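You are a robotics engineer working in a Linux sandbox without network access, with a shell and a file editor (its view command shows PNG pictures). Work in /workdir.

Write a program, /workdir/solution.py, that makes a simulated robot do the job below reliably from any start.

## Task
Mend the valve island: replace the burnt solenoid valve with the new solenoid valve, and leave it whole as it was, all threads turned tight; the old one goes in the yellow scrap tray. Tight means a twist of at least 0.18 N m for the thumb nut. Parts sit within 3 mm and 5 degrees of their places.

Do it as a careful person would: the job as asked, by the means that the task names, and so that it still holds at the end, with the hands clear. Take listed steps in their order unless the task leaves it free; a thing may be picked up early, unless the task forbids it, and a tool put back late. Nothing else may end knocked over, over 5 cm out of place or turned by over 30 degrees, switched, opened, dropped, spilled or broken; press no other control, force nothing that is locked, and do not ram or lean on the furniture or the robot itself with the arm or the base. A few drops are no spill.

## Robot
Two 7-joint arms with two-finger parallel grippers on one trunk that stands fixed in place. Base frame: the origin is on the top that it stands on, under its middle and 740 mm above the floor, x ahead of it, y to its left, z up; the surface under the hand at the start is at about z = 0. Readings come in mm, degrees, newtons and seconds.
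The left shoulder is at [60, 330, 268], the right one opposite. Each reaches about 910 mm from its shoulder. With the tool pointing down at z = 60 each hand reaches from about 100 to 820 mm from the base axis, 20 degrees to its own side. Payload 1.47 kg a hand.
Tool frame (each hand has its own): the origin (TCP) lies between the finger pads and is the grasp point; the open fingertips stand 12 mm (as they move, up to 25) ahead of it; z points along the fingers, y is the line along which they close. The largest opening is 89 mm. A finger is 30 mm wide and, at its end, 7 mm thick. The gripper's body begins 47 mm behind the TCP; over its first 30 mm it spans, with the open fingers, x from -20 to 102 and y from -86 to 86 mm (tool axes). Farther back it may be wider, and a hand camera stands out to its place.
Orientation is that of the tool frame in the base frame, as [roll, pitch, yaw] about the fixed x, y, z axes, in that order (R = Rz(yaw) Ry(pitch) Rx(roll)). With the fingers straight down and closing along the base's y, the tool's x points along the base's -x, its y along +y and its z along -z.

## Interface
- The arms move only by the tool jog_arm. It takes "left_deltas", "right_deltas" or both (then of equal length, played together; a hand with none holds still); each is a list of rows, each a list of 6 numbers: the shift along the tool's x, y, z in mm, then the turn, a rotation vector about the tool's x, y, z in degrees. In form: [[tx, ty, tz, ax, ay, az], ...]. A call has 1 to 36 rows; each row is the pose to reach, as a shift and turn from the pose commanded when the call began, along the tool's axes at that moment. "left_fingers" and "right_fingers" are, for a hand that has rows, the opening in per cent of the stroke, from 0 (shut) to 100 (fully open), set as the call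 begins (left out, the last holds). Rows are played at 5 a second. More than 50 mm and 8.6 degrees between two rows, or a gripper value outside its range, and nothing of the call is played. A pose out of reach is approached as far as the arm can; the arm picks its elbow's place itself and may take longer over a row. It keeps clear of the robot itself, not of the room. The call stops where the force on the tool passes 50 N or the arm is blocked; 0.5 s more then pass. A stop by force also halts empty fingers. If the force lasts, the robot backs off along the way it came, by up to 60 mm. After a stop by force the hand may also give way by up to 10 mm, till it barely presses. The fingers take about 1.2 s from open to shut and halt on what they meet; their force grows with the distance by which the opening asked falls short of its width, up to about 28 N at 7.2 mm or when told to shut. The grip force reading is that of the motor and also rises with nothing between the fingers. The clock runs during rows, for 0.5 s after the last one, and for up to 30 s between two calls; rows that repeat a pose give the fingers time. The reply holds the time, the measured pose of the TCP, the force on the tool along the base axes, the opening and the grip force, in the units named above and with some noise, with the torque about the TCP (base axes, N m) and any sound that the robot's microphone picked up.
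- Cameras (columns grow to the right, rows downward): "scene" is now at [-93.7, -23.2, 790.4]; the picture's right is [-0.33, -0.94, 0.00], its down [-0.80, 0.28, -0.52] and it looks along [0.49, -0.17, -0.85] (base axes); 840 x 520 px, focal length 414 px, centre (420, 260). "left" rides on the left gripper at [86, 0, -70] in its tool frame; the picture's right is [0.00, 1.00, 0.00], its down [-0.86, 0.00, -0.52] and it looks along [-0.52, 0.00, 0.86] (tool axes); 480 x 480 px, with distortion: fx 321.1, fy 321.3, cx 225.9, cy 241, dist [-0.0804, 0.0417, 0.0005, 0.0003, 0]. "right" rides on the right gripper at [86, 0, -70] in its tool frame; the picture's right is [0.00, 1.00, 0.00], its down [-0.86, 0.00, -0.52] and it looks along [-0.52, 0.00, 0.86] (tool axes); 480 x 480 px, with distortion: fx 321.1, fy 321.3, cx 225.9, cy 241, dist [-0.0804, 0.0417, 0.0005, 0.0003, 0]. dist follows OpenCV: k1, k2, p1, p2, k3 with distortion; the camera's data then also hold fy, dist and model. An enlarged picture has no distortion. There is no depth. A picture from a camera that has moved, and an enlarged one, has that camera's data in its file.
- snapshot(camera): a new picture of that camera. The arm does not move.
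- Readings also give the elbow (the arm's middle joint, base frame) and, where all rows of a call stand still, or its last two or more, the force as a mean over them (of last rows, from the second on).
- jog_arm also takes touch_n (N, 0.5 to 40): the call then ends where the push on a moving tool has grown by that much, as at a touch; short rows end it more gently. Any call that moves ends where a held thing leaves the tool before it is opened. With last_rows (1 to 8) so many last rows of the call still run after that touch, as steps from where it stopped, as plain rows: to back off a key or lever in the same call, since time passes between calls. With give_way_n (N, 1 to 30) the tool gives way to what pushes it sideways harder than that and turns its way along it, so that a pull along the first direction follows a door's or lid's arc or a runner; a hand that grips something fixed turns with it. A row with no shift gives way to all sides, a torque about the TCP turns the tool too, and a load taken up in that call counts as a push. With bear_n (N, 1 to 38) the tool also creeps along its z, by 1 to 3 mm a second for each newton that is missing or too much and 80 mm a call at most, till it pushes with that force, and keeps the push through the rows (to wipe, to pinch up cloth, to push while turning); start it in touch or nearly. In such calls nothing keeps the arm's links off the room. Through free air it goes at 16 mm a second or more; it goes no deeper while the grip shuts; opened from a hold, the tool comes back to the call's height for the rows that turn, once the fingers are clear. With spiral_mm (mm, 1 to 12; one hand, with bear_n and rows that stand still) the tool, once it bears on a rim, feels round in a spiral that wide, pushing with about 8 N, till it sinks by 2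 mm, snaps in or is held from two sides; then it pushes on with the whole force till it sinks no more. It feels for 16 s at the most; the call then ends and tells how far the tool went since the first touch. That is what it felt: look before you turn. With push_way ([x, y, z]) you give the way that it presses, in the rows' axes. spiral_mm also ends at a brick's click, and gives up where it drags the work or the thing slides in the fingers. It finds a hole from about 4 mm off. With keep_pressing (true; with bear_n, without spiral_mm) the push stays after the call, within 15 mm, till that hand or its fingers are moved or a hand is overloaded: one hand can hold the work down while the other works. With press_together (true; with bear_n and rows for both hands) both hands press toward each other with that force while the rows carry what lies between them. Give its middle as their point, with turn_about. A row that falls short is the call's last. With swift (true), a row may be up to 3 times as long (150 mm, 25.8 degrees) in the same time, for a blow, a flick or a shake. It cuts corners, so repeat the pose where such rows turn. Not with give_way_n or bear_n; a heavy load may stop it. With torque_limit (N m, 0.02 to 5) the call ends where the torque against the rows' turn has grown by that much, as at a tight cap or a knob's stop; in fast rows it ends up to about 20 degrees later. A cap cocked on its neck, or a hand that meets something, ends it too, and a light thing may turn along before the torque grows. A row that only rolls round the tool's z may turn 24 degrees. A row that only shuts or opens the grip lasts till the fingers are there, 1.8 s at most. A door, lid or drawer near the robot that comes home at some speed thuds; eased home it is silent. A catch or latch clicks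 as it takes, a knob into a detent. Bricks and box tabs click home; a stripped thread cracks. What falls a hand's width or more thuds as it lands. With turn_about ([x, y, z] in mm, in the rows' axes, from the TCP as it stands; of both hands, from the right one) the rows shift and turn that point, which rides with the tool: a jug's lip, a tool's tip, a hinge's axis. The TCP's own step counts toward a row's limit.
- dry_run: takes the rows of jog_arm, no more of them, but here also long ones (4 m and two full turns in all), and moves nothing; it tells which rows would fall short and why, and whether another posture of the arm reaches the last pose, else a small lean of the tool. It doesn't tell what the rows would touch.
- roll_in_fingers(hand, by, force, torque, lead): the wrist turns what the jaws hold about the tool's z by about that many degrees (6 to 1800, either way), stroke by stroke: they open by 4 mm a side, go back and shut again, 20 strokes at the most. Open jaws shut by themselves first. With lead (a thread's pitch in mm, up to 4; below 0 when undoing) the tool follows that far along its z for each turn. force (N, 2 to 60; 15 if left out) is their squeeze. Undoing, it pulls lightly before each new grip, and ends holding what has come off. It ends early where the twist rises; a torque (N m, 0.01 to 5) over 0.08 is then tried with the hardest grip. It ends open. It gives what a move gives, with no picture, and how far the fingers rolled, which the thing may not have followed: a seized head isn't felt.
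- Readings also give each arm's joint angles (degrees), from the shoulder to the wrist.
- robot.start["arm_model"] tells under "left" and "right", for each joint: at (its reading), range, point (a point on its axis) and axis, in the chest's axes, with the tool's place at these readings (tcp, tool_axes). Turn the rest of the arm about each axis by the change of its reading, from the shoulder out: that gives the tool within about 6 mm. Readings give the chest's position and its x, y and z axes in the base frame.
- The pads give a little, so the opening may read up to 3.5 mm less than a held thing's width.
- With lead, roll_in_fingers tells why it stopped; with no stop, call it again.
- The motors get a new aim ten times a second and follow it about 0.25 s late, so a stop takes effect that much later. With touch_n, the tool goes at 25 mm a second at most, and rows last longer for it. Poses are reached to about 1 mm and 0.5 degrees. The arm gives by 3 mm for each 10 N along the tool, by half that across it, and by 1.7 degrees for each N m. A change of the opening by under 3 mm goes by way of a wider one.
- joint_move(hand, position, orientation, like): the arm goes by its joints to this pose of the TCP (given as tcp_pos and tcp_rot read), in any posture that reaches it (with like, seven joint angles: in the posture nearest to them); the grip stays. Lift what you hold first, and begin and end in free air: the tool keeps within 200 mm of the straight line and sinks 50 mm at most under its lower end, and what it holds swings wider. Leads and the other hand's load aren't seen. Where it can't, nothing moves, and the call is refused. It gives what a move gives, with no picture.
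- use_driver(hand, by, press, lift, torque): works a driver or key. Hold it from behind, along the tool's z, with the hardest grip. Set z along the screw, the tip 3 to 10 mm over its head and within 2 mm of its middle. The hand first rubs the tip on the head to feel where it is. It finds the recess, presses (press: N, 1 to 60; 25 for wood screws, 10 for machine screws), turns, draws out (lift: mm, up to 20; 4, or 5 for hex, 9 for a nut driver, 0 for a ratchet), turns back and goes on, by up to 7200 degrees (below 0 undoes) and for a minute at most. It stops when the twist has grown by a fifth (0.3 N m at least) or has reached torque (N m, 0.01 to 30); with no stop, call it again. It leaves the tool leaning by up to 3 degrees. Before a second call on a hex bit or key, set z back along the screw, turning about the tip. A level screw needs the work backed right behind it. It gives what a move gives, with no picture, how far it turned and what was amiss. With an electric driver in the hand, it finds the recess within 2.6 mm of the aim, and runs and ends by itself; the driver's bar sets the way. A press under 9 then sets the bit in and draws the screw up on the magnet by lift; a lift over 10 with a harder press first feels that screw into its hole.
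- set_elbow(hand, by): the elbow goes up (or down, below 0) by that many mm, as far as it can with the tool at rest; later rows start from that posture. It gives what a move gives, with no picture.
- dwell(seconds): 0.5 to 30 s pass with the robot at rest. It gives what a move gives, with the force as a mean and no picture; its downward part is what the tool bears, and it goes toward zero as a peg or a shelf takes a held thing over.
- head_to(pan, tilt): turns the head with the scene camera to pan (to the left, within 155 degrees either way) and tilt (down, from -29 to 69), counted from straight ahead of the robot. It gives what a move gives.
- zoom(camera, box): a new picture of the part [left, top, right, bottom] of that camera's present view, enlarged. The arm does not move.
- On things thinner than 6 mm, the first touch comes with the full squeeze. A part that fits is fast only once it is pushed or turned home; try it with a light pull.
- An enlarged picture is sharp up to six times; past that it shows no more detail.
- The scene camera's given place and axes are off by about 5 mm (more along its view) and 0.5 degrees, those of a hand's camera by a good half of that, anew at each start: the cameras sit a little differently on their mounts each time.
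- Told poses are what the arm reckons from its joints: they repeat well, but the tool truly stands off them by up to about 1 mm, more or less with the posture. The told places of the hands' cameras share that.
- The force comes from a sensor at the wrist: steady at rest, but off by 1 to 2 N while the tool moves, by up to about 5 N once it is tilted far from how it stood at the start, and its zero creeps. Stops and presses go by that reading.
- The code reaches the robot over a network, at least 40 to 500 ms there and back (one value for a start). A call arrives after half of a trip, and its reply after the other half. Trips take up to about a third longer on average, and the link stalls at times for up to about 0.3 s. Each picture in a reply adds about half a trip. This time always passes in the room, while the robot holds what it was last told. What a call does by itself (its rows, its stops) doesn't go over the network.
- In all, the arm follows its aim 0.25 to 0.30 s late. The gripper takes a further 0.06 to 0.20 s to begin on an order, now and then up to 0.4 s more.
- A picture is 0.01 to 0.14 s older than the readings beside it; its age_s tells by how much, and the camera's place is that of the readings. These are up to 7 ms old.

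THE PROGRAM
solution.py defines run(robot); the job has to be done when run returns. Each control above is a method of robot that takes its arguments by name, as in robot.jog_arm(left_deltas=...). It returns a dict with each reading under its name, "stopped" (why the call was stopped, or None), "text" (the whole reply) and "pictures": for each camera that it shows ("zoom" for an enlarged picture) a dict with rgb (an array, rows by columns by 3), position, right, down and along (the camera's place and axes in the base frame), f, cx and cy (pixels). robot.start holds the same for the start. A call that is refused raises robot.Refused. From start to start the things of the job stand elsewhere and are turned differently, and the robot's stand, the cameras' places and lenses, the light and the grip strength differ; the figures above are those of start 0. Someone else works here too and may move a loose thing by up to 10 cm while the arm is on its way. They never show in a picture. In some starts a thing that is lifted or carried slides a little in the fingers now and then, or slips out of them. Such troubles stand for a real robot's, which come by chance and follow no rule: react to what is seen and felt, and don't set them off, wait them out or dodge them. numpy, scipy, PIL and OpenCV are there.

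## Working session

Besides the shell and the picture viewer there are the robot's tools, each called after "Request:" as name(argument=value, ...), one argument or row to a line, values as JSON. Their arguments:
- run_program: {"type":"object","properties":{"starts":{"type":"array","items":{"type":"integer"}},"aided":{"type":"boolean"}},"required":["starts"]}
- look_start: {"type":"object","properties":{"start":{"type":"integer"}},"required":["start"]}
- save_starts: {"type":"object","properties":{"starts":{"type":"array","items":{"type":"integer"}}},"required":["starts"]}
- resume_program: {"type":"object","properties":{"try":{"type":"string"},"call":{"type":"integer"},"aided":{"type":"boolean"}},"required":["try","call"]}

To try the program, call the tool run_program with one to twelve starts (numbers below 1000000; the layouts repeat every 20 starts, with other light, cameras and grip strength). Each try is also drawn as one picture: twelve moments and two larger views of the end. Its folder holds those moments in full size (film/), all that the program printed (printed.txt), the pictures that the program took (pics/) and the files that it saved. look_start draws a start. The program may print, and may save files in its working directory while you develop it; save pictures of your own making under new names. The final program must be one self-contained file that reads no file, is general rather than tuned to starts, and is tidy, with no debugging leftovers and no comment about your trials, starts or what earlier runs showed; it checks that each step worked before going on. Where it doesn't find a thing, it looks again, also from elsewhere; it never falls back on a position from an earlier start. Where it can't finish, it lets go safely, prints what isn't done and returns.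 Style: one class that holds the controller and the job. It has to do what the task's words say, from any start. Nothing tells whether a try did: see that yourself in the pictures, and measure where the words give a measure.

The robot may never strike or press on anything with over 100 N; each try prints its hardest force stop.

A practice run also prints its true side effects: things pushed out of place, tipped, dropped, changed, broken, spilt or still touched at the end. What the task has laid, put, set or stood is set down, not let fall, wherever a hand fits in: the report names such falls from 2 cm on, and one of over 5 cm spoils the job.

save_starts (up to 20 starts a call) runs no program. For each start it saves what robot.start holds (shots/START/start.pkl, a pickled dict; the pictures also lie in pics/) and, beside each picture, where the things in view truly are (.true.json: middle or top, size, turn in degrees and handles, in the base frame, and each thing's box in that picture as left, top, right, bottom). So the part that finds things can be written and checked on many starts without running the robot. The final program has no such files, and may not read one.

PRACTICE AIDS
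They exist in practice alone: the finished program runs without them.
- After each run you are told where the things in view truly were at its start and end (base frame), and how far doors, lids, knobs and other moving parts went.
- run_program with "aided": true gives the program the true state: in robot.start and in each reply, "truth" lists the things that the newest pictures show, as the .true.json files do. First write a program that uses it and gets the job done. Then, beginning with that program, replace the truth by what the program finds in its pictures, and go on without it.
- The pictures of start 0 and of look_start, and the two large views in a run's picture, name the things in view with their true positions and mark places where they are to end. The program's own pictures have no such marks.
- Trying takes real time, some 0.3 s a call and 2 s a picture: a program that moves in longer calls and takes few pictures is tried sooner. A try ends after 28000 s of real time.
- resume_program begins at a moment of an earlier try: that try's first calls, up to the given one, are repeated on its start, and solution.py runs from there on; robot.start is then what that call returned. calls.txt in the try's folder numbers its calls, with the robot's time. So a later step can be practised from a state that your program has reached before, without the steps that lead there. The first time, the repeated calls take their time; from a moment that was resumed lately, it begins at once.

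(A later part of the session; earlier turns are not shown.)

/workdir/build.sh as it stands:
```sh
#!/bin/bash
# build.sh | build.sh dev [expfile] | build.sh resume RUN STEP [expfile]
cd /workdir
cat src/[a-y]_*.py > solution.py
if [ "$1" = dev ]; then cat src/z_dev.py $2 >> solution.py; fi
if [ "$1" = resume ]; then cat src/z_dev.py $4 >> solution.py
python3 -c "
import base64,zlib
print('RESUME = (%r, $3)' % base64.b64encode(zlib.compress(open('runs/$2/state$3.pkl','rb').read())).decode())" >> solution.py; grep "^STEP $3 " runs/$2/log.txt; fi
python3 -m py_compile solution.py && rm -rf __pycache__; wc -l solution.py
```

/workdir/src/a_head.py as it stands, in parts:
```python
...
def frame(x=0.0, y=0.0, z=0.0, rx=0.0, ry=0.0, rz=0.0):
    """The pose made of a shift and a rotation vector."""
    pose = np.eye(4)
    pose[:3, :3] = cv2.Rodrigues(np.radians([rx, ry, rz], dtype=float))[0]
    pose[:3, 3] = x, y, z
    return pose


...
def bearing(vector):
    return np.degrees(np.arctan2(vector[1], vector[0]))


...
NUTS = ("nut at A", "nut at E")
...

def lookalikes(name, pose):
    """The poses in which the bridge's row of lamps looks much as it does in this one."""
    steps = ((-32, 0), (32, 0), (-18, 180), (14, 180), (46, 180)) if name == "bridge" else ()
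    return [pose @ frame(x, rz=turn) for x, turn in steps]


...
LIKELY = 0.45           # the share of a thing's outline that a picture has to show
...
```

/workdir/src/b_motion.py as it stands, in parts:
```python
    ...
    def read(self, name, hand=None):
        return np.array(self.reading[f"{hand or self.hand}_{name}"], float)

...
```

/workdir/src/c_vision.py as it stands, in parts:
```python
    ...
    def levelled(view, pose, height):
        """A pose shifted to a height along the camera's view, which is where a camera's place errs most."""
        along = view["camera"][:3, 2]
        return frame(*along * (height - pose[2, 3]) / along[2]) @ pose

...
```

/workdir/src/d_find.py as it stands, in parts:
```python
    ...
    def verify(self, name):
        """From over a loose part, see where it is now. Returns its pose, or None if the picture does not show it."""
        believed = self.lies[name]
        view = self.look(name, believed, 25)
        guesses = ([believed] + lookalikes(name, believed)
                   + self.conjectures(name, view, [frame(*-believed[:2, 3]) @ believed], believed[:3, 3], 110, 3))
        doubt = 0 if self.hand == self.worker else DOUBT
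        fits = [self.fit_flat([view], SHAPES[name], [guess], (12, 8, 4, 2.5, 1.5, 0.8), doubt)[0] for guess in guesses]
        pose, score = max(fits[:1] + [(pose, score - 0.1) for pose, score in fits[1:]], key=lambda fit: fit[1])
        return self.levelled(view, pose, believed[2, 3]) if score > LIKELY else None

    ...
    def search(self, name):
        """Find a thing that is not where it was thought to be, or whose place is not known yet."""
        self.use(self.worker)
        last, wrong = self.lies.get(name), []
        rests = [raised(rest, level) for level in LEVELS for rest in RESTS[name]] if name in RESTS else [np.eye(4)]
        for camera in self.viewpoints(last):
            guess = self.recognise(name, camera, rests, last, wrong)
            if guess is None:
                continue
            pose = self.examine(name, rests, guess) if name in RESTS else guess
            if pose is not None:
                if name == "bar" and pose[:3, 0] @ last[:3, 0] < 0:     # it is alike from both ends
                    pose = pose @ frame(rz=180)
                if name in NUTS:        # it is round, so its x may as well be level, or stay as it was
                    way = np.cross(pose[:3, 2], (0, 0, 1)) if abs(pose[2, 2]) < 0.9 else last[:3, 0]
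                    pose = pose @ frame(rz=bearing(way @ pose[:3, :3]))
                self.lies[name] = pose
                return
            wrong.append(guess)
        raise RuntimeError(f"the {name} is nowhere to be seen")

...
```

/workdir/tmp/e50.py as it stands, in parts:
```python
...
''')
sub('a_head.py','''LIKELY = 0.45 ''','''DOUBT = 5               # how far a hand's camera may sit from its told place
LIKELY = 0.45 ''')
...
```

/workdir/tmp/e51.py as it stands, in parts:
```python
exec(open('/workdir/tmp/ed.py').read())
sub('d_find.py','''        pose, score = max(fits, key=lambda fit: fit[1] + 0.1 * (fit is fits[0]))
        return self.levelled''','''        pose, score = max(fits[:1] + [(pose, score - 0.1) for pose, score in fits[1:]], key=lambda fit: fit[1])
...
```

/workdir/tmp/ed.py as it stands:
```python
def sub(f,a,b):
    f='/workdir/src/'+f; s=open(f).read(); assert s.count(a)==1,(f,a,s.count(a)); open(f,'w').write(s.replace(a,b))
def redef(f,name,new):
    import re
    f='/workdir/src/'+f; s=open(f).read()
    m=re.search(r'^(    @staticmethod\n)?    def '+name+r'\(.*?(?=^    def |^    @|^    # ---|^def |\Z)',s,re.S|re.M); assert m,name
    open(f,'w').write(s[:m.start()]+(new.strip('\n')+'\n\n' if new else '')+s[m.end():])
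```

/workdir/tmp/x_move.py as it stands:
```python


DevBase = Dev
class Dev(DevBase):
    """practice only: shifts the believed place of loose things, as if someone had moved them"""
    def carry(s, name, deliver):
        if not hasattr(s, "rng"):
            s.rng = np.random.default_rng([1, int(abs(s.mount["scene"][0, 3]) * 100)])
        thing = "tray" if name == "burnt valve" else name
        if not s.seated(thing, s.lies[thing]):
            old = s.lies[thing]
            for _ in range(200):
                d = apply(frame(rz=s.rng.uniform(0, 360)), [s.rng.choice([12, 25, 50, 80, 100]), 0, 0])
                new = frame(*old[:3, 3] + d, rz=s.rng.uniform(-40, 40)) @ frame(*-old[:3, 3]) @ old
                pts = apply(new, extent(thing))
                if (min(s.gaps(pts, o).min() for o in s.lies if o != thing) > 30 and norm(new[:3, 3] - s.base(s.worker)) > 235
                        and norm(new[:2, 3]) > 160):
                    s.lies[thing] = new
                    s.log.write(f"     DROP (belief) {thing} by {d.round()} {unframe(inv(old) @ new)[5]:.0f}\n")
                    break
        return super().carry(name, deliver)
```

```bash
cd /workdir; for r in runs/035_*; do echo "$r $(cat $r/printed.txt | cut -c1-80) | $(grep -h 'flat island' $r/log.txt | awk '{printf "%s ",$3}') | $(grep -h ' CAL ' $r/log.txt | cut -c6-25) | $(grep -h 'mount \[' $r/log.txt | awk '{$1=$1};1') | $(grep -h 'ident1' $r/log.txt | grep -oE ' 0\.[0-9][0-9] d' | tr -d 'd\n')"; done
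```

```text
runs/035_start149  | 0.92 0.87 0.94 0.89 0.93  | CAL 0.90 views 7 x [ | mount [ 80.12 2.43 -62.94 -24.17 -24.42 87.48] island [ 274.02 -107.68 0. 0. 0. -45.1 ] |  0.79  0.92  0.86 
runs/035_start200  | 0.90 0.88 0.92 0.90 0.91  | CAL 0.91 views 7 x [ | mount [ 84.59 -1.65 -64.98 -24.25 -24.41 87.64] island [ 309.29 -143.18 -0. 0. 0. -44.99] |  0.94  0.81  0.86 
runs/035_start201  | 0.93 0.88 0.94 0.90 0.93  | CAL 0.89 views 7 x [ | mount [ 86.15 2.18 -65.44 -23.92 -24.29 88.25] island [ 345.01 -178.31 0. 0. 0. -45.24] |  0.94  0.89  0.86 
runs/035_start202  | 0.91 0.87 0.94 0.90 0.94  | CAL 0.91 views 7 x [ | mount [ 90.89 3.06 -72.77 -24.16 -24.22 87.73] island [ 274.38 -107.45 0. 0. 0. -45.16] |  0.93  0.90  0.86 
runs/035_start203  | 0.90 0.88 0.92 0.90 0.93  | CAL 0.91 views 7 x [ | mount [ 84.83 0.46 -68.11 -24.51 -24.24 87.75] island [ 344.95 -107.92 0. 0. 0. -45.08] |  0.94  0.75  0.86 
runs/035_start204  | 0.89 0.87 0.92 0.89 0.92  | CAL 0.88 views 7 x [ | mount [ 84.66 0.19 -66.06 -24.32 -24.89 87.64] island [ 344.99 -178.27 0. 0. 0. -45.1 ] |  0.79  0.91  0.86 
runs/035_start206  | 0.90 0.88 0.90 0.90 0.93  | CAL 0.91 views 7 x [ | mount [ 84.73 1.43 -68.33 -24.12 -24.33 87.45] island [ 345.01 -107.45 0. 0. 0. -45.11] |  0.89  0.91  0.85 
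runs/035_start207  | 0.91 0.89 0.92 0.90 0.93  | CAL 0.91 views 7 x [ | mount [ 85.7 -0.69 -69.49 -23.97 -24.62 88.03] island [ 367.24 -219.58 -0. -0. -0. -90.09] |  0.88  0.78  0.21  0.07  0.72 
runs/035_start208  | 0.93 0.87 0.93 0.89 0.90  | CAL 0.89 views 7 x [ | mount [ 85.49 -3.41 -68.64 -24.64 -24.51 87.96] island [ 273.82 -108.14 -0. 0. 0. -45.08] |  0.90  0.91  0.86 
runs/035_start209  | 0.91 0.89 0.94 0.91 0.93  | CAL 0.91 views 7 x [ | mount [ 84.06 -0.63 -69.29 -24.2 -24.39 87.58] island [ 274.49 -107.43 -0. 0. 0. -45.05] |  0.91  0.92  0.86 
runs/035_start210  | 0.90 0.88 0.92 0.89 0.92  | CAL 0.84 views 7 x [ | mount [ 87.14 0.18 -68.72 -24.57 -24.47 87.17] island [ 274.45 -107.05 -0. 0. 0. -45.06] |  0.94  0.89  0.86 
runs/035_start211  | 0.91 0.87 0.91 0.89 0.92  | CAL 0.91 views 7 x [ | mount [ 85.17 2.08 -67.61 -24.35 -24.14 87.55] island [ 274.3 -107.73 0. 0. 0. -45.15] |  0.92  0.91  0.86 
```

```bash
cd /workdir && ./build.sh dev tmp/x_move.py
```

```text
1614 solution.py
```

Request:
run_program(
  starts=[152,149,163,167,174,178],
  aided=true,
)

```text
start 152: the program ran to its end; ended at 647 s after 321 calls; force stops 0; side effects: none; picture: runs/036_start152/film.png
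truly, at the start (base frame, mm): clamp bar middle [317.0, 150.0, 69.0], turned -135.0 degrees; solenoid valve middle [370.0, 187.0, 50.0], turned -135.0 degrees; solenoid valve middle [348.0, 164.0, 50.0], turned -135.0 degrees; solenoid valve middle [325.0, 142.0, 50.0], turned -135.0 degrees; new solenoid valve middle [420.0, 329.0, 25.0], turned -49.0 degrees; solenoid valve middle [280.0, 96.0, 50.0], turned -135.0 degrees; thumb nut middle [396.0, 229.0, 72.0], turned -135.0 degrees; thumb nut middle [238.0, 71.0, 72.0], turned -135.0 degrees; contact bridge middle [337.0, 130.0, 78.0], turned -135.0 degrees; burnt solenoid valve middle [303.0, 119.0, 50.0], turned -135.0 degrees; yellow scrap tray top [120.0, -78.0, 4.0], turned -135.0 degrees; leaflet middle [564.0, 69.0, 133.0], turned -123.0 degrees; valve holder middle [523.0, 325.0, 8.0], turned -135.0 degrees
truly, at the end (base frame, mm): clamp bar middle [318.0, 150.0, 69.0], turned 45.0 degrees; solenoid valve middle [370.0, 187.0, 50.0], turned -135.0 degrees; solenoid valve middle [348.0, 164.0, 50.0], turned -135.0 degrees; solenoid valve middle [325.0, 142.0, 50.0], turned -135.0 degrees; new solenoid valve middle [303.0, 119.0, 50.0], turned -135.0 degrees; solenoid valve middle [280.0, 96.0, 50.0], turned -135.0 degrees; thumb nut middle [396.0, 229.0, 72.0], turned -74.0 degrees; thumb nut middle [238.0, 71.0, 72.0], turned -141.0 degrees; contact bridge middle [337.0, 130.0, 78.0], turned -135.0 degrees; burnt solenoid valve middle [120.0, -79.0, 29.0], turned 45.0 degrees; yellow scrap tray top [120.0, -78.0, 4.0], turned -135.0 degrees; leaflet middle [564.0, 69.0, 133.0], turned -123.0 degrees; valve holder middle [523.0, 325.0, 8.0], turned -135.0 degrees; scrap tray middle [120.0, -78.0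, 15.0], turned -135.0 degrees

start 149: the program ran to its end; ended at 730 s after 340 calls; force stops 0; side effects: none; picture: runs/036_start149/film.png
truly, at the start (base frame, mm): clamp bar middle [274.0, -108.0, 69.0], turned -45.0 degrees; solenoid valve middle [238.0, -54.0, 50.0], turned -45.0 degrees; solenoid valve middle [260.0, -76.0, 50.0], turned -45.0 degrees; solenoid valve middle [283.0, -99.0, 50.0], turned -45.0 degrees; new solenoid valve middle [35.0, 177.0, 25.0], turned 70.0 degrees; solenoid valve middle [328.0, -144.0, 50.0], turned -45.0 degrees; thumb nut middle [195.0, -28.0, 72.0], turned -45.0 degrees; thumb nut middle [354.0, -187.0, 72.0], turned -45.0 degrees; contact bridge middle [295.0, -87.0, 78.0], turned -45.0 degrees; burnt solenoid valve middle [305.0, -122.0, 50.0], turned -45.0 degrees; yellow scrap tray top [502.0, -304.0, 4.0], turned -45.0 degrees; leaflet middle [468.0, 69.0, 133.0], turned -41.0 degrees; scrap tray middle [502.0, -304.0, 15.0], turned -45.0 degrees; valve holder middle [99.0, 99.0, 8.0], turned -45.0 degrees
truly, at the end (base frame, mm): clamp bar middle [274.0, -107.0, 69.0], turned -45.0 degrees; solenoid valve middle [238.0, -54.0, 50.0], turned -45.0 degrees; solenoid valve middle [260.0, -76.0, 50.0], turned -45.0 degrees; solenoid valve middle [283.0, -99.0, 50.0], turned -45.0 degrees; new solenoid valve middle [306.0, -122.0, 50.0], turned -45.0 degrees; solenoid valve middle [328.0, -144.0, 50.0], turned -45.0 degrees; thumb nut middle [195.0, -28.0, 72.0], turned -1.0 degrees; thumb nut middle [354.0, -187.0, 72.0], turned -63.0 degrees; contact bridge middle [295.0, -87.0, 78.0], turned -45.0 degrees; burnt solenoid valve middle [502.0, -304.0, 29.0], turned -45.0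 degrees; yellow scrap tray top [502.0, -304.0, 4.0], turned -45.0 degrees; leaflet middle [468.0, 69.0, 133.0], turned -41.0 degrees; valve holder middle [99.0, 99.0, 8.0], turned -45.0 degrees; scrap tray middle [502.0, -304.0, 15.0], turned -45.0 degrees

start 163: the program ran to its end; ended at 852 s after 375 calls; force stops 0; side effects: none; picture: runs/036_start163/film.png
truly, at the start (base frame, mm): clamp bar middle [345.0, -108.0, 69.0], turned -45.0 degrees; solenoid valve middle [308.0, -54.0, 50.0], turned -45.0 degrees; solenoid valve middle [331.0, -76.0, 50.0], turned -45.0 degrees; solenoid valve middle [354.0, -99.0, 50.0], turned -45.0 degrees; new solenoid valve middle [266.0, -138.0, 25.0], turned -43.0 degrees; solenoid valve middle [399.0, -144.0, 50.0], turned -45.0 degrees; thumb nut middle [266.0, -28.0, 72.0], turned -45.0 degrees; thumb nut middle [424.0, -187.0, 72.0], turned -45.0 degrees; contact bridge middle [366.0, -87.0, 78.0], turned -45.0 degrees; burnt solenoid valve middle [376.0, -122.0, 50.0], turned -45.0 degrees; yellow scrap tray top [573.0, -304.0, 4.0], turned -45.0 degrees; leaflet middle [593.0, 10.0, 133.0], turned -43.0 degrees; scrap tray middle [573.0, -304.0, 15.0], turned -45.0 degrees; valve holder middle [170.0, 99.0, 8.0], turned -45.0 degrees
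truly, at the end (base frame, mm): clamp bar middle [345.0, -107.0, 69.0], turned -45.0 degrees; solenoid valve middle [308.0, -54.0, 50.0], turned -45.0 degrees; solenoid valve middle [331.0, -76.0, 50.0], turned -45.0 degrees; solenoid valve middle [354.0, -99.0, 50.0], turned -45.0 degrees; new solenoid valve middle [376.0, -122.0, 50.0], turned -45.0 degrees; solenoid valve middle [399.0, -144.0, 50.0], turned -45.0 degrees; thumb nut middle [266.0, -28.0, 72.0], turned -48.0 degrees; thumb nut middle [424.0, -187.0, 72.0], turned -37.0 degrees; contact bridge middle [366.0, -87.0, 78.0], turned -45.0 degrees; burnt solenoid valve middle [572.0, -303.0, 29.0], turned 135.0 degrees; yellow scrap tray top [573.0, -304.0, 4.0], turned -45.0 degrees; leaflet middle [593.0, 10.0, 133.0], turned -43.0 degrees; valve holder middle [170.0, 99.0, 8.0], turned -45.0 degrees; scrap tray middle [573.0, -304.0, 15.0], turned -45.0 degrees

start 167: the program ran to its end; ended at 677 s after 310 calls; force stops 0; side effects: none; picture: runs/036_start167/film.png
truly, at the start (base frame, mm): clamp bar middle [368.0, -220.0, 69.0], turned -90.0 degrees; solenoid valve middle [380.0, -156.0, 50.0], turned -90.0 degrees; solenoid valve middle [380.0, -188.0, 50.0], turned -90.0 degrees; solenoid valve middle [380.0, -220.0, 50.0], turned -90.0 degrees; new solenoid valve middle [277.0, -83.0, 25.0], turned -32.0 degrees; solenoid valve middle [380.0, -284.0, 50.0], turned -90.0 degrees; thumb nut middle [368.0, -108.0, 72.0], turned -90.0 degrees; thumb nut middle [368.0, -332.0, 72.0], turned -90.0 degrees; contact bridge middle [397.0, -220.0, 78.0], turned -90.0 degrees; burnt solenoid valve middle [380.0, -252.0, 50.0], turned -90.0 degrees; yellow scrap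 tray top [390.0, -520.0, 4.0], turned -90.0 degrees; valve holder middle [390.0, 50.0, 8.0], turned -90.0 degrees; leaflet middle [629.0, -117.0, 133.0], turned -98.0 degrees; scrap tray middle [390.0, -520.0, 15.0], turned -90.0 degrees
truly, at the end (base frame, mm): clamp bar middle [368.0, -220.0, 69.0], turned -90.0 degrees; solenoid valve middle [380.0, -156.0, 50.0], turned -90.0 degrees; solenoid valve middle [380.0, -188.0, 50.0], turned -90.0 degrees; solenoid valve middle [380.0, -220.0, 50.0], turned -90.0 degrees; new solenoid valve middle [380.0, -252.0, 50.0], turned -90.0 degrees; solenoid valve middle [380.0, -284.0, 50.0], turned -90.0 degrees; thumb nut middle [368.0, -108.0, 72.0], turned 30.0 degrees; thumb nut middle [368.0, -332.0, 72.0], turned -133.0 degrees; contact bridge middle [397.0, -220.0, 78.0], turned -90.0 degrees; burnt solenoid valve middle [390.0, -521.0, 29.0], turned 91.0 degrees; yellow scrap tray top [390.0, -520.0, 4.0], turned -90.0 degrees; leaflet middle [629.0, -117.0, 133.0], turned -98.0 degrees; valve holder middle [390.0, 50.0, 8.0], turned -90.0 degrees; scrap tray middle [390.0, -520.0, 15.0], turned -90.0 degrees

start 174: the program ran to its end; ended at 633 s after 307 calls; force stops 0; side effects: none; picture: runs/036_start174/film.png
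truly, at the start (base frame, mm): clamp bar middle [345.0, -178.0, 69.0], turned -45.0 degrees; solenoid valve middle [308.0, -125.0, 50.0], turned -45.0 degrees; solenoid valve middle [331.0, -147.0, 50.0], turned -45.0 degrees; solenoid valve middle [354.0, -170.0, 50.0], turned -45.0 degrees; new solenoid valve middle [309.0, 20.0, 25.0], turned -27.0 degrees; solenoid valve middle [399.0, -215.0, 50.0], turned -45.0 degrees; thumb nut middle [266.0, -99.0, 72.0], turned -45.0 degrees; thumb nut middle [424.0, -257.0, 72.0], turned -45.0 degrees; contact bridge middle [366.0, -158.0, 78.0], turned -45.0 degrees; burnt solenoid valve middle [376.0, -192.0, 50.0], turned -45.0 degrees; yellow scrap tray top [573.0, -375.0, 4.0], turned -45.0 degrees; leaflet middle [574.0, -28.0, 133.0], turned -48.0 degrees; scrap tray middle [573.0, -375.0, 15.0], turned -45.0 degrees; valve holder middle [170.0, 28.0, 8.0], turned -45.0 degrees
truly, at the end (base frame, mm): clamp bar middle [345.0, -177.0, 69.0], turned 135.0 degrees; solenoid valve middle [308.0, -125.0, 50.0], turned -45.0 degrees; solenoid valve middle [331.0, -147.0, 50.0], turned -45.0 degrees; solenoid valve middle [354.0, -170.0, 50.0], turned -45.0 degrees; new solenoid valve middle [376.0, -192.0, 50.0], turned -45.0 degrees; solenoid valve middle [399.0, -215.0, 50.0], turned -45.0 degrees; thumb nut middle [266.0, -99.0, 72.0], turned -99.0 degrees; thumb nut middle [424.0, -257.0, 72.0], turned 67.0 degrees; contact bridge middle [366.0, -158.0, 78.0], turned -45.0 degrees; burnt solenoid valve middle [573.0, -374.0, 29.0], turned 135.0 degrees; yellow scrap tray top [573.0, -375.0, 4.0], turned -45.0 degrees; leaflet middle [574.0, -28.0, 133.0], turned -48.0 degrees; valve holder middle [170.0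, 28.0, 8.0], turned -45.0 degrees; scrap tray middle [573.0, -375.0, 15.0], turned -45.0 degrees

start 178: the program ran to its end; ended at 661 s after 313 calls; force stops 0; side effects: none; picture: runs/036_start178/film.png
truly, at the start (base frame, mm): clamp bar middle [310.0, -143.0, 69.0], turned -45.0 degrees; solenoid valve middle [273.0, -89.0, 50.0], turned -45.0 degrees; solenoid valve middle [296.0, -112.0, 50.0], turned -45.0 degrees; solenoid valve middle [318.0, -134.0, 50.0], turned -45.0 degrees; new solenoid valve middle [128.0, 185.0, 25.0], turned -113.0 degrees; solenoid valve middle [363.0, -180.0, 50.0], turned -45.0 degrees; thumb nut middle [231.0, -64.0, 72.0], turned -45.0 degrees; thumb nut middle [389.0, -222.0, 72.0], turned -45.0 degrees; contact bridge middle [330.0, -122.0, 78.0], turned -45.0 degrees; burnt solenoid valve middle [341.0, -157.0, 50.0], turned -45.0 degrees; yellow scrap tray top [537.0, -340.0, 4.0], turned -45.0 degrees; leaflet middle [498.0, 52.0, 133.0], turned -50.0 degrees; valve holder middle [134.0, 64.0, 8.0], turned -45.0 degrees; scrap tray middle [537.0, -340.0, 15.0], turned -45.0 degrees
truly, at the end (base frame, mm): clamp bar middle [309.0, -142.0, 69.0], turned 135.0 degrees; solenoid valve middle [273.0, -89.0, 50.0], turned -45.0 degrees; solenoid valve middle [296.0, -112.0, 50.0], turned -45.0 degrees; solenoid valve middle [318.0, -134.0, 50.0], turned -45.0 degrees; new solenoid valve middle [341.0, -157.0, 50.0], turned -45.0 degrees; solenoid valve middle [363.0, -180.0, 50.0], turned -45.0 degrees; thumb nut middle [231.0, -64.0, 72.0], turned -32.0 degrees; thumb nut middle [389.0, -222.0, 72.0], turned -36.0 degrees; contact bridge middle [330.0, -123.0, 78.0], turned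 -45.0 degrees; burnt solenoid valve middle [538.0, -339.0, 29.0], turned -45.0 degrees; yellow scrap tray top [537.0, -340.0, 4.0], turned -45.0 degrees; leaflet middle [498.0, 52.0, 133.0], turned -50.0 degrees; valve holder middle [134.0, 64.0, 8.0], turned -45.0 degrees; scrap tray middle [537.0, -340.0, 15.0], turned -45.0 degrees
```

```bash
cd /workdir && cat > tmp/e52.py <<'EOF'
exec(open('/workdir/tmp/ed.py').read())
sub('d_find.py','''                if name == "bar" and pose[:3, 0] @ last[:3, 0] < 0:     # it is alike from both ends
                    pose = pose @ frame(rz=180)
                if name in NUTS:        # it is round, so its x may as well be level, or stay as it was
                    way = np.cross(pose[:3, 2], (0, 0, 1)) if abs(pose[2, 2]) < 0.9 else last[:3, 0]
                    pose = pose @ frame(rz=bearing(way @ pose[:3, :3]))
                self.lies[name] = pose
''','''                self.lies[name] = least_turned(name, pose, last)
''')
sub('d_find.py','''        return self.levelled(view, pose, believed[2, 3]) if score > LIKELY else None''',
'''        return least_turned(name, self.levelled(view, pose, believed[2, 3]), believed) if score > LIKELY else None''')
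sub('a_head.py','''def lookalikes(name, pose):''','''def least_turned(name, pose, last):
    """The bar is alike from both ends and a nut is round: their x is taken to be as it last was, or level."""
    if name == "bar" and pose[:3, 0] @ last[:3, 0] < 0:
        return pose @ frame(rz=180)
    if name in NUTS:
        way = np.cross(pose[:3, 2], (0, 0, 1)) if abs(pose[2, 2]) < 0.9 else last[:3, 0]
        return pose @ frame(rz=bearing(way @ pose[:3, :3]))
    return pose


def lookalikes(name, pose):''')
EOF
python3 tmp/e52.py; for r in runs/036_*; do echo "== $r $(cat $r/printed.txt | tr '\n' ' ')"; grep -E "DROP|verify [a-z]|FOUND|SLID" $r/log.txt | grep -v "^#" | cut -c1-150; done
```

```text
== runs/036_start149 
     DROP (belief) tray by [20. 15.  0.] 31
     FOUND tray [300.   23.4   0. ] x[1. 0. 0.] z[0. 0. 1.]
     DROP (belief) new valve by [-11.  -5.   0.] 32
     verify new valve NONE
     FOUND new valve [-370.5   30.4   -0. ] x[-0.42  0.91  0.  ] z[0. 0. 1.]
     verify new valve right d[ 0.6 -0.1  0.   0.   0.   0. ] at [-370.7   31.    -0. ] x[-0.42  0.91  0.  ] z[0. 0. 1.] err[-0.2  0.1 -0.4]
     FOUND new valve [ 220.6 -210.     0. ] x[ 1. -0.  0.] z[0. 0. 1.]
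     verify new valve right d[ 0.2  0.1  0.   0.   0.  -0.6] at [ 220.8 -210.     0. ] x[ 1.   -0.01  0.  ] z[0. 0. 1.] err[ 0.  -0.4 -0.4]
     DROP (belief) bar by [ 59. -54.   0.] 2
     verify bar right d[-79.3  -1.6   0.    0.    0.   -2.4] at [ 161.1 -130.     0. ] x[ 1. -0.  0.] z[0. 0. 1.] err[ 0.7 -0.1  0. ]
     verify bar right d[-0.3 -0.4  0.   0.   0.   0.1] at [ 160.8 -130.4    0. ] x[ 1. -0.  0.] z[0. 0. 1.] err[ 0.4 -0.5  0. ]
     DROP (belief) nut at A by [ 4. 80.  0.] 17
     verify nut at A NONE
     FOUND nut at A [-190.2   -0.8    0. ] x[-0.95 -0.3   0.  ] z[0. 0. 1.]
     verify nut at A right d[-0.1 -0.5  0.   0.   0.   1.6] at [-190.3   -0.3    0. ] x[-0.95 -0.33  0.  ] z[0. 0. 1.] err[-0.2  0.  -0.5]
     DROP (belief) nut at E by [-17. -99.   0.] -4
     verify nut at E NONE
     FOUND nut at E [139.5 -68.8   0. ] x[ 0.66 -0.75  0.  ] z[0. 0. 1.]
     verify nut at E right d[ 0.3 -0.4  0.   0.   0.  -1.2] at [139.4 -69.3   0. ] x[ 0.64 -0.77  0.  ] z[0. 0. 1.] err[-0.3 -0.8 -0.5]
     DROP (belief) bridge by [-19.  16.   0.] -3
     verify bridge right d[24.8  3.5  0.   0.   0.   2.7] at [-49.7 -80.5   0. ] x[ 1. -0.  0.] z[0. 0. 1.] err[ 0.1 -0.1  0.1]
     verify bridge right d[ 0.2 -0.1  0.   0.   0.  -0.1] at [-49.5 -80.6   0. ] x[ 1. -0.  0.] z[0. 0. 1.] err[ 0.3 -0.2  0.1]
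== runs/036_start152 
     DROP (belief) tray by [ 29. -75.   0.] -3
     FOUND tray [301.1  23.6   0. ] x[-1. -0.  0.] z[0. 0. 1.]
     DROP (belief) new valve by [-2. 12.  0.] 10
     verify new valve left d[  9.6  -6.7   0.    0.    0.  -10.2] at [-200.4  -53.6   -0. ] x[0.07 1.   0.  ] z[0. 0. 1.] err[-1.4  0.2 -0.4]
     verify new valve left d[-0.3 -0.2  0.   0.   0.  -0.4] at [-200.2  -54.    -0. ] x[0.08 1.   0.  ] z[0. 0. 1.] err[-1.2 -0.2 -0.4]
     DROP (belief) bar by [  5. -11.   0.] -21
     verify bar left d[  -0.7  -12.8    0.    -0.    -0.  -158.6] at [-110.4 -140.8    0. ] x[-1. -0.  0.] z[0. 0. 1.] err[-1.1 -0.  -0. ]
     verify bar left d[ 0.  -0.4  0.   0.   0.  -0.1] at [-110.4 -140.5    0. ] x[-1. -0.  0.] z[0. 0. 1.] err[-1.1  0.3 -0. ]
     FOUND bar [-165.8 -120.6    0. ] x[-1.   -0.01  0.  ] z[0. 0. 1.]
     verify bar left d[ 0.6  0.3  0.   0.   0.  -0. ] at [-166.3 -120.9    0. ] x[-1.   -0.01  0.  ] z[0. 0. 1.] err[-1.2 -0.6  0. ]
     DROP (belief) nut at A by [25. -3.  0.] -33
     verify nut at A left d[-23.7   7.9   0.    0.    0.   83.3] at [-189.7   29.8    0. ] x[-0.64 -0.77  0.  ] z[0. 0. 1.] err[-0.5  0.2 -0.5]
     verify nut at A left d[0.1 0.3 0.  0.  0.  1.7] at [-189.5   29.5    0. ] x[-0.62 -0.79  0.  ] z[0. 0. 1.] err[-0.4 -0.1 -0.5]
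     DROP (belief) nut at E by [ 75. -66.   0.] -13
     verify nut at E NONE
     FOUND nut at E [190.   -9.7  -0. ] x[ 0.97 -0.23  0.  ] z[0. 0. 1.]
     verify nut at E left d[0.2 0.2 0.  0.  0.  3.9] at [190.2  -9.5  -0. ] x[ 0.99 -0.16  0.  ] z[0. 0. 1.] err[-0.3  1.2 -0.5]
     DROP (belief) bridge by [22. 13.  0.] -3
     verify bridge left d[24.8 -5.   0.   0.   0.   3.1] at [  0.5 -80.1   0. ] x[1. 0. 0.] z[0. 0. 1.] err[0.2 0.7 0.1]
     verify bridge left d[-0.  -0.2  0.   0.   0.  -0. ] at [  0.5 -80.2   0. ] x[1. 0. 0.] z[0. 0. 1.] err[0.2 0.5 0.1]
== runs/036_start163 
     DROP (belief) tray by [ 26. -43.   0.] 24
     FOUND tray [300.8  23.2   0. ] x[-1. -0.  0.] z[0. 0. 1.]
     DROP (belief) new valve by [  5. -24.   0.] 13
     verify new valve right d[-15.9  17.5   0.    0.    0.  -13.6] at [-33.8 -77.5   0. ] x[1.   0.03 0.  ] z[0. 0. 1.] err[ 0.1  0.  -0.4]
     verify new valve right d[-0.1  0.2  0.   0.   0.   0.2] at [-33.9 -77.4   0. ] x[1.   0.03 0.  ] z[0. 0. 1.] err[-0.1  0.2 -0.4]
     FOUND new valve [-34.2 -77.2   0. ] x[1.   0.04 0.  ] z[0. 0. 1.]
     verify new valve right d[0.2 0.4 0.  0.  0.  0.6] at [-34.  -76.8   0. ] x[1.   0.05 0.  ] z[0. 0. 1.] err[-0.1  0.8 -0.4]
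     FOUND new valve [-34.1 -77.3   0. ] x[1.   0.03 0.  ] z[0. 0. 1.]
     verify new valve right d[0.3 0.7 0.  0.  0.  0.4] at [-33.9 -76.6   0. ] x[1.   0.04 0.  ] z[0. 0. 1.] err[ 0.   1.  -0.4]
     FOUND new valve [-150.9 -149.8    0. ] x[1. 0. 0.] z[0. 0. 1.]
     verify new valve right d[ 0.  -0.1  0.   0.   0.  -0.7] at [-150.9 -149.9    0. ] x[ 1.   -0.01  0.  ] z[0. 0. 1.] err[-0.5 -0.7 -0.4]
     DROP (belief) bar by [ 16. -78.   0.] 15
     verify bar NONE
     FOUND bar [  98.7 -170.5    0. ] x[1. 0. 0.] z[0. 0. 1.]
     verify bar right d[ 0.5 -0.3  0.   0.   0.  -0. ] at [  99.2 -170.8    0. ] x[1. 0. 0.] z[0. 0. 1.] err[-0.  -0.2  0. ]
     DROP (belief) nut at A by [ 29. -96.   0.] -16
     verify nut at A NONE
     FOUND nut at A [-140.7  -69.2    0. ] x[-0.87 -0.48  0.  ] z[0. 0. 1.]
     verify nut at A right d[ 0.1 -0.4  0.   0.   0.   6. ] at [-141.   -68.8    0. ] x[-0.82 -0.57  0.  ] z[0. 0. 1.] err[-0.3 -0.3 -0.5]
     DROP (belief) nut at E by [50. 87.  0.] -38
     verify nut at E NONE
     FOUND nut at E [189.9  -1.3   0. ] x[ 0.79 -0.61  0.  ] z[0. 0. 1.]
     verify nut at E right d[-0.1 -0.7  0.   0.   0.   5.7] at [189.5  -1.8   0. ] x[ 0.85 -0.53  0.  ] z[0. 0. 1.] err[-0.7 -0.4 -0.5]
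     DROP (belief) bridge by [-73. -33.   0.] 38
     verify bridge right d[ 68.4  41.2   0.    0.    0.  -38.5] at [ 139.1 -100.9    0. ] x[ 1. -0.  0.] z[0. 0. 1.] err[-0.3 -0.3  0.1]
     verify bridge right d[-0.3  0.2  0.   0.   0.   0. ] at [ 138.8 -100.7    0. ] x[ 1. -0.  0.] z[0. 0. 1.] err[-0.6 -0.2  0.1]
== runs/036_start167 
     FOUND tray [300.6  24.2   0. ] x[-1.  0.  0.] z[0. 0. 1.]
     DROP (belief) tray by [  5. -11.   0.] 30
     DROP (belief) new valve by [ 3. 12.  0.] 28
     verify new valve right d[ -0.5 -11.8   0.    0.    0.  -28.6] at [-137.2  -91.2    0. ] x[0.53 0.85 0.  ] z[0. 0. 1.] err[ 0.  -0.1 -0.4]
     verify new valve right d[-0.   0.   0.   0.   0.   0.1] at [-137.2  -91.2    0. ] x[0.53 0.85 0.  ] z[0. 0. 1.] err[ 0.  -0.1 -0.4]
     DROP (belief) bar by [-1. 12.  0.] -19
     verify bar right d[ 9.6  4.1  0.   0.   0.  18.8] at [ -90.  -180.6    0. ] x[ 1. -0.  0.] z[0. 0. 1.] err[-0.9 -0.6  0. ]
     verify bar right d[ 0.   0.3  0.   0.   0.  -0. ] at [ -90.  -180.4    0. ] x[ 1. -0.  0.] z[0. 0. 1.] err[-0.9 -0.4  0. ]
     DROP (belief) nut at A by [-43.  26.   0.] -18
     verify nut at A NONE
     FOUND nut at A [-190.6   -1.9    0. ] x[-0.95  0.3   0.  ] z[0. 0. 1.]
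     verify nut at A right d[ 0.2 -0.   0.   0.   0.   0.7] at [-190.8   -1.8    0. ] x[-0.96  0.29  0.  ] z[0. 0. 1.] err[ 0.5  0.3 -0.5]
     DROP (belief) nut at E by [98. 20.  0.] 38
     verify nut at E NONE
     FOUND nut at E [189.1   2.3   0. ] x[0.78 0.62 0.  ] z[0. 0. 1.]
     verify nut at E right d[ 0.5 -0.2  0.   0.   0.  -2.1] at [189.6   2.5   0. ] x[0.8  0.59 0.  ] z[0. 0. 1.] err[ 1.   0.  -0.5]
     DROP (belief) bridge by [ 5. 25.  0.] -2
     verify bridge right d[24.7 -3.9  0.   0.   0.   2.2] at [ 50.7 -79.6   0. ] x[1. 0. 0.] z[0. 0. 1.] err[-0.1  0.2  0.1]
     verify bridge right d[-0.3  0.1  0.   0.   0.  -0. ] at [ 50.4 -79.5   0. ] x[1. 0. 0.] z[0. 0. 1.] err[-0.4  0.3  0.1]
== runs/036_start174 
     DROP (belief) tray by [ 60. -53.   0.] 6
     FOUND tray [301.2  21.1  -0. ] x[-1. -0.  0.] z[0. 0. 1.]
     DROP (belief) new valve by [10. -6.  0.] -34
     verify new valve right d[-9.4 -5.6  0.   0.   0.  33.2] at [-164.7  114.9    0. ] x[0.95 0.31 0.  ] z[0. 0. 1.] err[-0.  -0.5 -0.4]
     verify new valve right d[-0.5  0.4  0.   0.   0.  -0.3] at [-165.3  115.1    0. ] x[0.95 0.3  0.  ] z[0. 0. 1.] err[-0.6 -0.3 -0.4]
     DROP (belief) bar by [ 76. -65.   0.] 13
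     verify bar right d[-98.1  14.7   0.    0.    0.  167.5] at [  80.2 -150.1    0. ] x[-1. -0.  0.] z[0. 0. 1.] err[-0.3 -0.2  0. ]
     verify bar right d[ 1.1  0.1  0.   0.   0.  -0. ] at [  79.1 -150.2    0. ] x[-1. -0.  0.] z[0. 0. 1.] err[-1.4 -0.3  0. ]
     DROP (belief) nut at A by [-24.   8.   0.] -14
     verify nut at A right d[-19.6 -15.3   0.    0.    0.  147.4] at [-189.9   10.5    0. ] x[ 0.69 -0.72  0.  ] z[0. 0. 1.] err[-0.9 -0.3 -0.5]
     verify nut at A right d[ 0.2 -0.3  0.   0.   0.  -1.5] at [-190.    10.2    0. ] x[ 0.67 -0.74  0.  ] z[0. 0. 1.] err[-0.9 -0.7 -0.5]
     DROP (belief) nut at E by [-75. -28.   0.] -37
     verify nut at E NONE
     FOUND nut at E [190.4   9.5   0. ] x[ 0.8 -0.6  0. ] z[0. 0. 1.]
     verify nut at E right d[-0.1  0.1  0.   0.   0.   1.5] at [190.4   9.7   0. ] x[ 0.82 -0.58  0.  ] z[0. 0. 1.] err[-0.9  0.2 -0.5]
     DROP (belief) bridge by [12.  1.  0.] -3
     verify bridge right d[-7.2 -8.2  0.   0.   0.   2.8] at [ -0.  -78.8   0. ] x[1. 0. 0.] z[0. 0. 1.] err[-0.1  0.2  0.1]
     verify bridge right d[-0.  -0.3  0.   0.   0.   0. ] at [ -0.  -79.1   0. ] x[1. 0. 0.] z[0. 0. 1.] err[-0.2 -0.2  0.1]
== runs/036_start178 
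     DROP (belief) tray by [ 79. -11.   0.] 28
     FOUND tray [300.8  23.4  -0. ] x[1. 0. 0.] z[0. 0. 1.]
     DROP (belief) new valve by [20. 15.  0.] 20
     verify new valve right d[ 13.7 -16.3   0.    0.    0.  -19.5] at [-361.1  103.1    0. ] x[ 0.39 -0.92  0.  ] z[0. 0. 1.] err[-0.8  0.4 -0.4]
     verify new valve right d[ 0.5 -0.1  0.   0.   0.   0.2] at [-360.9  102.6    0. ] x[ 0.39 -0.92  0.  ] z[0. 0. 1.] err[-0.6 -0.  -0.4]
     DROP (belief) bar by [ -2. -50.   0.] 13
     verify bar right d[-24.9  43.    0.    0.    0.  167.1] at [ 141.4 -129.     0. ] x[-1. -0.  0.] z[0. 0. 1.] err[0.  0.3 0. ]
     verify bar right d[ 0.9 -0.4  0.   0.   0.   0. ] at [ 140.5 -128.6    0. ] x[-1. -0.  0.] z[0. 0. 1.] err[-0.9  0.7  0. ]
     DROP (belief) nut at A by [24. 76.  0.] -22
     verify nut at A NONE
     FOUND nut at A [-159.4  -61.3    0. ] x[-0.92 -0.39  0.  ] z[0. 0. 1.]
     verify nut at A right d[ 0.4 -0.   0.   0.   0.  -0.4] at [-159.8  -61.4    0. ] x[-0.93 -0.38  0.  ] z[0. 0. 1.] err[-0.6 -0.3 -0.5]
     DROP (belief) nut at E by [-88. -47.   0.] 24
     verify nut at E NONE
     FOUND nut at E [189.6  11.5   0. ] x[0.91 0.41 0.  ] z[0. 0. 1.]
     verify nut at E right d[ 0.3 -0.5  0.   0.   0.  -3.6] at [190.2  11.2   0. ] x[0.94 0.35 0.  ] z[0. 0. 1.] err[ 0.9  0.4 -0.5]
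     DROP (belief) bridge by [11. -4.  0.] -2
     verify bridge right d[-11.   -6.2   0.    0.    0.    2.5] at [ 10.3 -80.6   0. ] x[1. 0. 0.] z[0. 0. 1.] err[-0.2  0.1  0.1]
     verify bridge right d[0.4 0.2 0.  0.  0.  0. ] at [ 10.7 -80.3   0. ] x[1. 0. 0.] z[0. 0. 1.] err[0.2 0.4 0.1]
```

```bash
cd /workdir && awk '/STEP 7/,/STEP 8/' runs/036_start163/log.txt | grep -v "cpu\|ident\|look" | cut -c1-215 | head -60; grep -h "grasp new" runs/0[23]*_start{3,123,23,43,103}/log.txt 2>/dev/null | cut -c1-140
```

```text
STEP 7 after call 154
     DROP (belief) new valve by [  5. -24.   0.] 13
#155 t329 pick/approach/reach/swing r  [-14.6 -90.2  95.2] h15.3 t0.2 F[0.4 0.1 0.4] Tz0.01 op67.9 
     grasp new valve right hold[ 0.   0.  39.5] z[ 0. -0. -1.] y[ 0. -1.  0.] w56 gap22 fit True
     verify new valve right d[-15.9  17.5   0.    0.    0.  -13.6] at [-33.8 -77.5   0. ] x[1.   0.03 0.  ] z[0. 0. 1.] err[ 0.1  0.  -0.4]
#157 t332 pick/approach/reach/swing r  [-33.9 -77.2  95.2] h1.6 t0.1 F[ 0.3 -0.3  0.3] Tz0.02 op67.9 
     grasp new valve right hold[ 0.   0.  39.5] z[ 0. -0. -1.] y[ 0. -1.  0.] w56 gap16 fit True
     verify new valve right d[-0.1  0.2  0.   0.   0.   0.2] at [-33.9 -77.4   0. ] x[1.   0.03 0.  ] z[0. 0. 1.] err[-0.1  0.2 -0.4]
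#159 t333 pick/close_on/move r {'fingers': 80.41} [-33.8 -77.3  95.2] h1.6 t0.1 F[0.4 0.  0.3] Tz0.01 op71.3 
#160 t337 pick/close_on/feel r {'touch_n': 6} [-34.1 -77.5  44.1] h1.7 t0.4 F[-0.1 -1.3  1.1] Tz0.03 op70.8 STOP13 force 
#161 t338 pick/close_on/move r  [-33.9 -77.4  94.9] h1.6 t0.4 F[0.4 0.4 0.2] Tz0.01 op71.3 
#162 t341 pick/search/viewpoints/reach/swing r  [ -35.7 -117.6  227.1] h88.1 t10.2 F[0.2 0.1 0.2] Tz0.0 op71.3 
#165 t347 pick/search/examine/reach/swing r  [-30.7 -78.3 167. ] h87.4 t10.2 F[0.4 0.5 0.4] Tz0.0 op71.3 
#167 t351 pick/search/examine/reach/swing r  [ -57.1 -119.5  167.6] h-152.6 t9.9 F[0.4 0.4 0.4] Tz0.0 op71.3 
#169 t356 pick/search/examine/reach/swing r  [  -9.  -121.2  167. ] h-32.7 t10.2 F[0.1 0.5 0.6] Tz0.02 op71.3 
     FOUND new valve [-34.2 -77.2   0. ] x[1.   0.04 0.  ] z[0. 0. 1.]
#171 t367 pick/approach/reach/swing r  [-34.2 -77.   94.9] h-177.7 t0.3 F[0.1 0.4 0.5] Tz0.01 op71.3 
     grasp new valve right hold[ 0.   0.  39.5] z[ 0.  0. -1.] y[0. 1. 0.] w56 gap15 fit True
     verify new valve right d[0.2 0.4 0.  0.  0.  0.6] at [-34.  -76.8   0. ] x[1.   0.05 0.  ] z[0. 0. 1.] err[-0.1  0.8 -0.4]
#173 t370 pick/close_on/move r {'fingers': 80.08} [-34.4 -77.2  94.8] h-177.3 t0.3 F[0.2 0.4 0.6] Tz0.01 op71.3 
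#174 t373 pick/close_on/feel r {'touch_n': 6} [-34.1 -76.   44.4] h-177.3 t0.4 F[ 0.3 -0.3  2.1] Tz0.01 op71.3 STOP12 force 
#175 t374 pick/close_on/move r  [-33.9 -76.1  94.6] h-177.3 t0.3 F[0.3 0.4 0.4] Tz0.01 op71.3 
#176 t377 pick/search/viewpoints/reach/swing r  [ -36.1 -117.1  226.5] h87.9 t10.2 F[0.5 0.4 0.5] Tz0.01 op71.3 
#179 t385 pick/search/examine/reach/swing r  [-33.5 -80.3 166.4] h87.9 t10.2 F[-0.   0.1  0.4] Tz0.02 op71.3 
#181 t388 pick/search/examine/reach/swing r  [ -59.3 -121.2  166.3] h-152.1 t10.2 F[0.4 0.4 0.8] Tz0.0 op71.3 
#183 t394 pick/search/examine/reach/swing r  [ -11.2 -122.5  166.4] h-32.2 t10.0 F[-0.1  0.4  0.6] Tz0.01 op71.3 
     FOUND new valve [-34.1 -77.3   0. ] x[1.   0.03 0.  ] z[0. 0. 1.]
#185 t403 pick/approach/reach/swing r  [-34.4 -86.4  91.7] h92.1 t0.1 F[0.3 0.1 0.7] Tz0.01 op71.3 
     grasp new valve right hold[-0.  -9.  36.4] z[ 0. -0. -1.] y[ 1. -0.  0.] w20 gap22 fit False
     verify new valve right d[0.3 0.7 0.  0.  0.  0.4] at [-33.9 -76.6   0. ] x[1.   0.04 0.  ] z[0. 0. 1.] err[ 0.   1.  -0.4]
#187 t405 pick/close_on/move r {'fingers': 47.33} [-33.6 -85.4  92. ] h92.4 t0.1 F[0.1 0.1 0.6] Tz0.01 op42.0 
#188 t409 pick/close_on/feel r {'touch_n': 6} [-33.6 -85.5  36.9] h92.4 t0.1 F[0.5 0.2 0.5] Tz0.01 op42.0 
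#189 t410 pick/close_on/fingers r {'fingers': 0} [-33.6 -85.5  37. ] h92.4 t0.1 F[0.5 0.1 0.4] Tz0.01 op19.9 
     pose new valve 0.70 d[ 0.2 -0.6 -0.  -0.3  0.  -0. ] at [-33.9 -77.2  -0. ] x[ 1.    0.04 -0.  ] z[0.   0.01 1.  ] err[ 0.   0.5 -0.4] truetilt0
#191 t412 pick/move r  [-33.8 -85.4  61.8] h92.4 t0.1 F[-0.   0.1 -0.5] Tz0.01 op19.9 held[-0. -0.  0.] tilt0 
#192 t414 rearrange/put_aside/set_down/reach/swing r  [-150.8 -158.4   77.4] h90.2 t0.2 F[ 0.1  0.2 -0.5] Tz0.01 op19.9 held[-0. -0.  0.] tilt0 
     pose new valve 0.72 d[ 0.2 -0.1 -0.1 -0.   0.  -0. ] at [-150.6 -150.    40.3] x[1. 0. 0.] z[-0.  0.  1.] err[-0.2 -0.8 -0.1] truetilt0
     pose new valve 0.72 d[ 0.2 -0.1 -0.1 -0.   0.  -0. ] at [-150.6 -150.1   40.3] x[1. 0. 0.] z[-0.  0.  1.] err[-0.2 -0.8 -0.1] truetilt0
     regard new valve still
#194 t415 rearrange/put_aside/set_down/move r  [-150.7 -157.9   77.6] h90.2 t0.2 F[ 0.2  0.2 -0.5] Tz0.01 op19.9 held[-0.  0.  0.] tilt0 
#195 t418 rearrange/put_aside/set_down/feel r {'touch_n': 5} [-151.  -158.2   51.2] h90.2 t0.2 F[ 0.4  0.4 -0.2] Tz0.01 op19.9 held[-1. -0. -0.] tilt0 
#196 t420 rearrange/put_aside/set_down/feel r {'touch_n': 3} [-151.2 -157.9   36.8] h90.2 t0.2 F[0.4 0.4 0.9] Tz0.01 op19.9 held[-1.  0. -1.] tilt0 STOP10 force 
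#197 t422 rearrange/put_aside/set_down/release/fingers r {'fingers': 36.22} [-151.1 -157.9   36.7] h90.2 t0.2 F[0.3 0.3 0.3] Tz0.01 op31.9 
#198 t423 rearrange/put_aside/set_down/release/move r  [-151.1 -157.8   91.8] h90.2 t0.3 F[0.1 0.2 0.4] Tz0.01 op31.9 
#199 t425 rearrange/search/viewpoints/reach/swing r  [-133.1 -184.9  227.1] h117.0 t10.1 F[0.  0.  0.9] Tz0.0 op32.4 
#202 t429 rearrange/search/examine/reach/swing r  [-164.8 -155.6  169.3] h121.0 t10.2 F[0.3 0.3 0.5] Tz0.01 op31.9 
#204 t432 rearrange/search/examine/reach/swing r  [-164.1 -203.9  168.6] h-119.2 t10.1 F[-0.1  0.2  0.5] Tz0.01 op31.9 
#206 t438 rearrange/search/examine/reach/swing r  [-122.8 -179.5  169.4] h0.9 t9.8 F[-0.1 -0.   0.2] Tz0.0 op31.9 
     FOUND new valve [-150.9 -149.8    0. ] x[1. 0. 0.] z[0. 0. 1.]
#208 t445 pick/approach/reach/swing r  [-151.5 -149.7   94.6] h0.1 t0.1 F[0.3 0.4 0.5] Tz0.0 op31.9 
     grasp new valve right hold[ 0.   0.  39.5] z[ 0. -0. -1.] y[ 0. -1.  0.] w56 gap22 fit True
     verify new valve right d[ 0.  -0.1  0.   0.   0.  -0.7] at [-150.9 -149.9    0. ] x[ 1.   -0.01  0.  ] z[0. 0. 1.] err[-0.5 -0.7 -0.4]
#210 t448 pick/close_on/move r {'fingers': 87.33} [-151.3 -149.7   94.6] h-0.6 t0.2 F[0.2 0.2 0.7] Tz0.0 op77.5 
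#211 t451 pick/close_on/feel r {'touch_n': 6} [-151.1 -149.6   39.6] h-0.6 t0.2 F[0.1 0.1 0.8] Tz0.01 op77.5 
#212 t453 pick/close_on/fingers r {'fingers': 0} [-151.1 -149.6   39.7] h-0.6 t0.1 F[0.1 0.4 0.6] Tz0.01 op55.9 
     pose new valve 0.77 d[ 0.4  0.1  0.5  0.   0.9 -0. ] at [-150.5 -149.4    0.5] x[ 1.   -0.01 -0.02] z[ 0.02 -0.    1.  ] err[1.  0.4 0.1] truetilt0
#214 t455 pick/move r  [-151.3 -149.7   64.8] h-0.6 t0.2 F[ 0.1  0.1 -0.2] Tz0.0 op55.9 held[-0.  0. -0.] tilt0 
#215 t456 plug_in/enter/travel/reach/move r  [-151.3 -149.7   95.5] h-0.6 t0.2 F[ 0.1  0.  -0.1] Tz0.0 op55.9 held[-0.  0. -1.] tilt0 
#216 t458 plug_in/enter/travel/reach/swing r  [ 31.8  11.8 136.3] h0.1 t0.1 F[0.1 0.2 0. ] Tz0.01 op55.9 held[0. 0. 0.] tilt0 
     pose new valve 0.73 d[-0.   0.1  0.1 -0.   0.2  0. ] at [32.4 11.8 97.2] x[ 1.    0.   -0.02] z[0.02 0.   1.  ] err[0.4 0.2 0.8] truetilt0
     grasp new valve ('right', 180, 0, 56, True)
     grasp new valve ('right', 90, 0, 20, False)
     grasp new valve ('right', 0, 0, 56, True)
     grasp new valve right hold[ 0.   0.  39.5] z[ 0.  0. -1.] y[0. 1. 0.] w56 gap17 fit True
     grasp new valve right hold[-18.8   0.   25.2] z[ 0.87 -0.   -0.5 ] y[-0. -1.  0.] w56 gap14 fit False
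     grasp new valve right hold[ 0.   0.  39.5] z[ 0.  0. -1.] y[0. 1. 0.] w56 gap22 fit True
     grasp new valve right hold[ 0.   0.  39.5] z[ 0. -0. -1.] y[ 0. -1.  0.] w56 gap16 fit True
```

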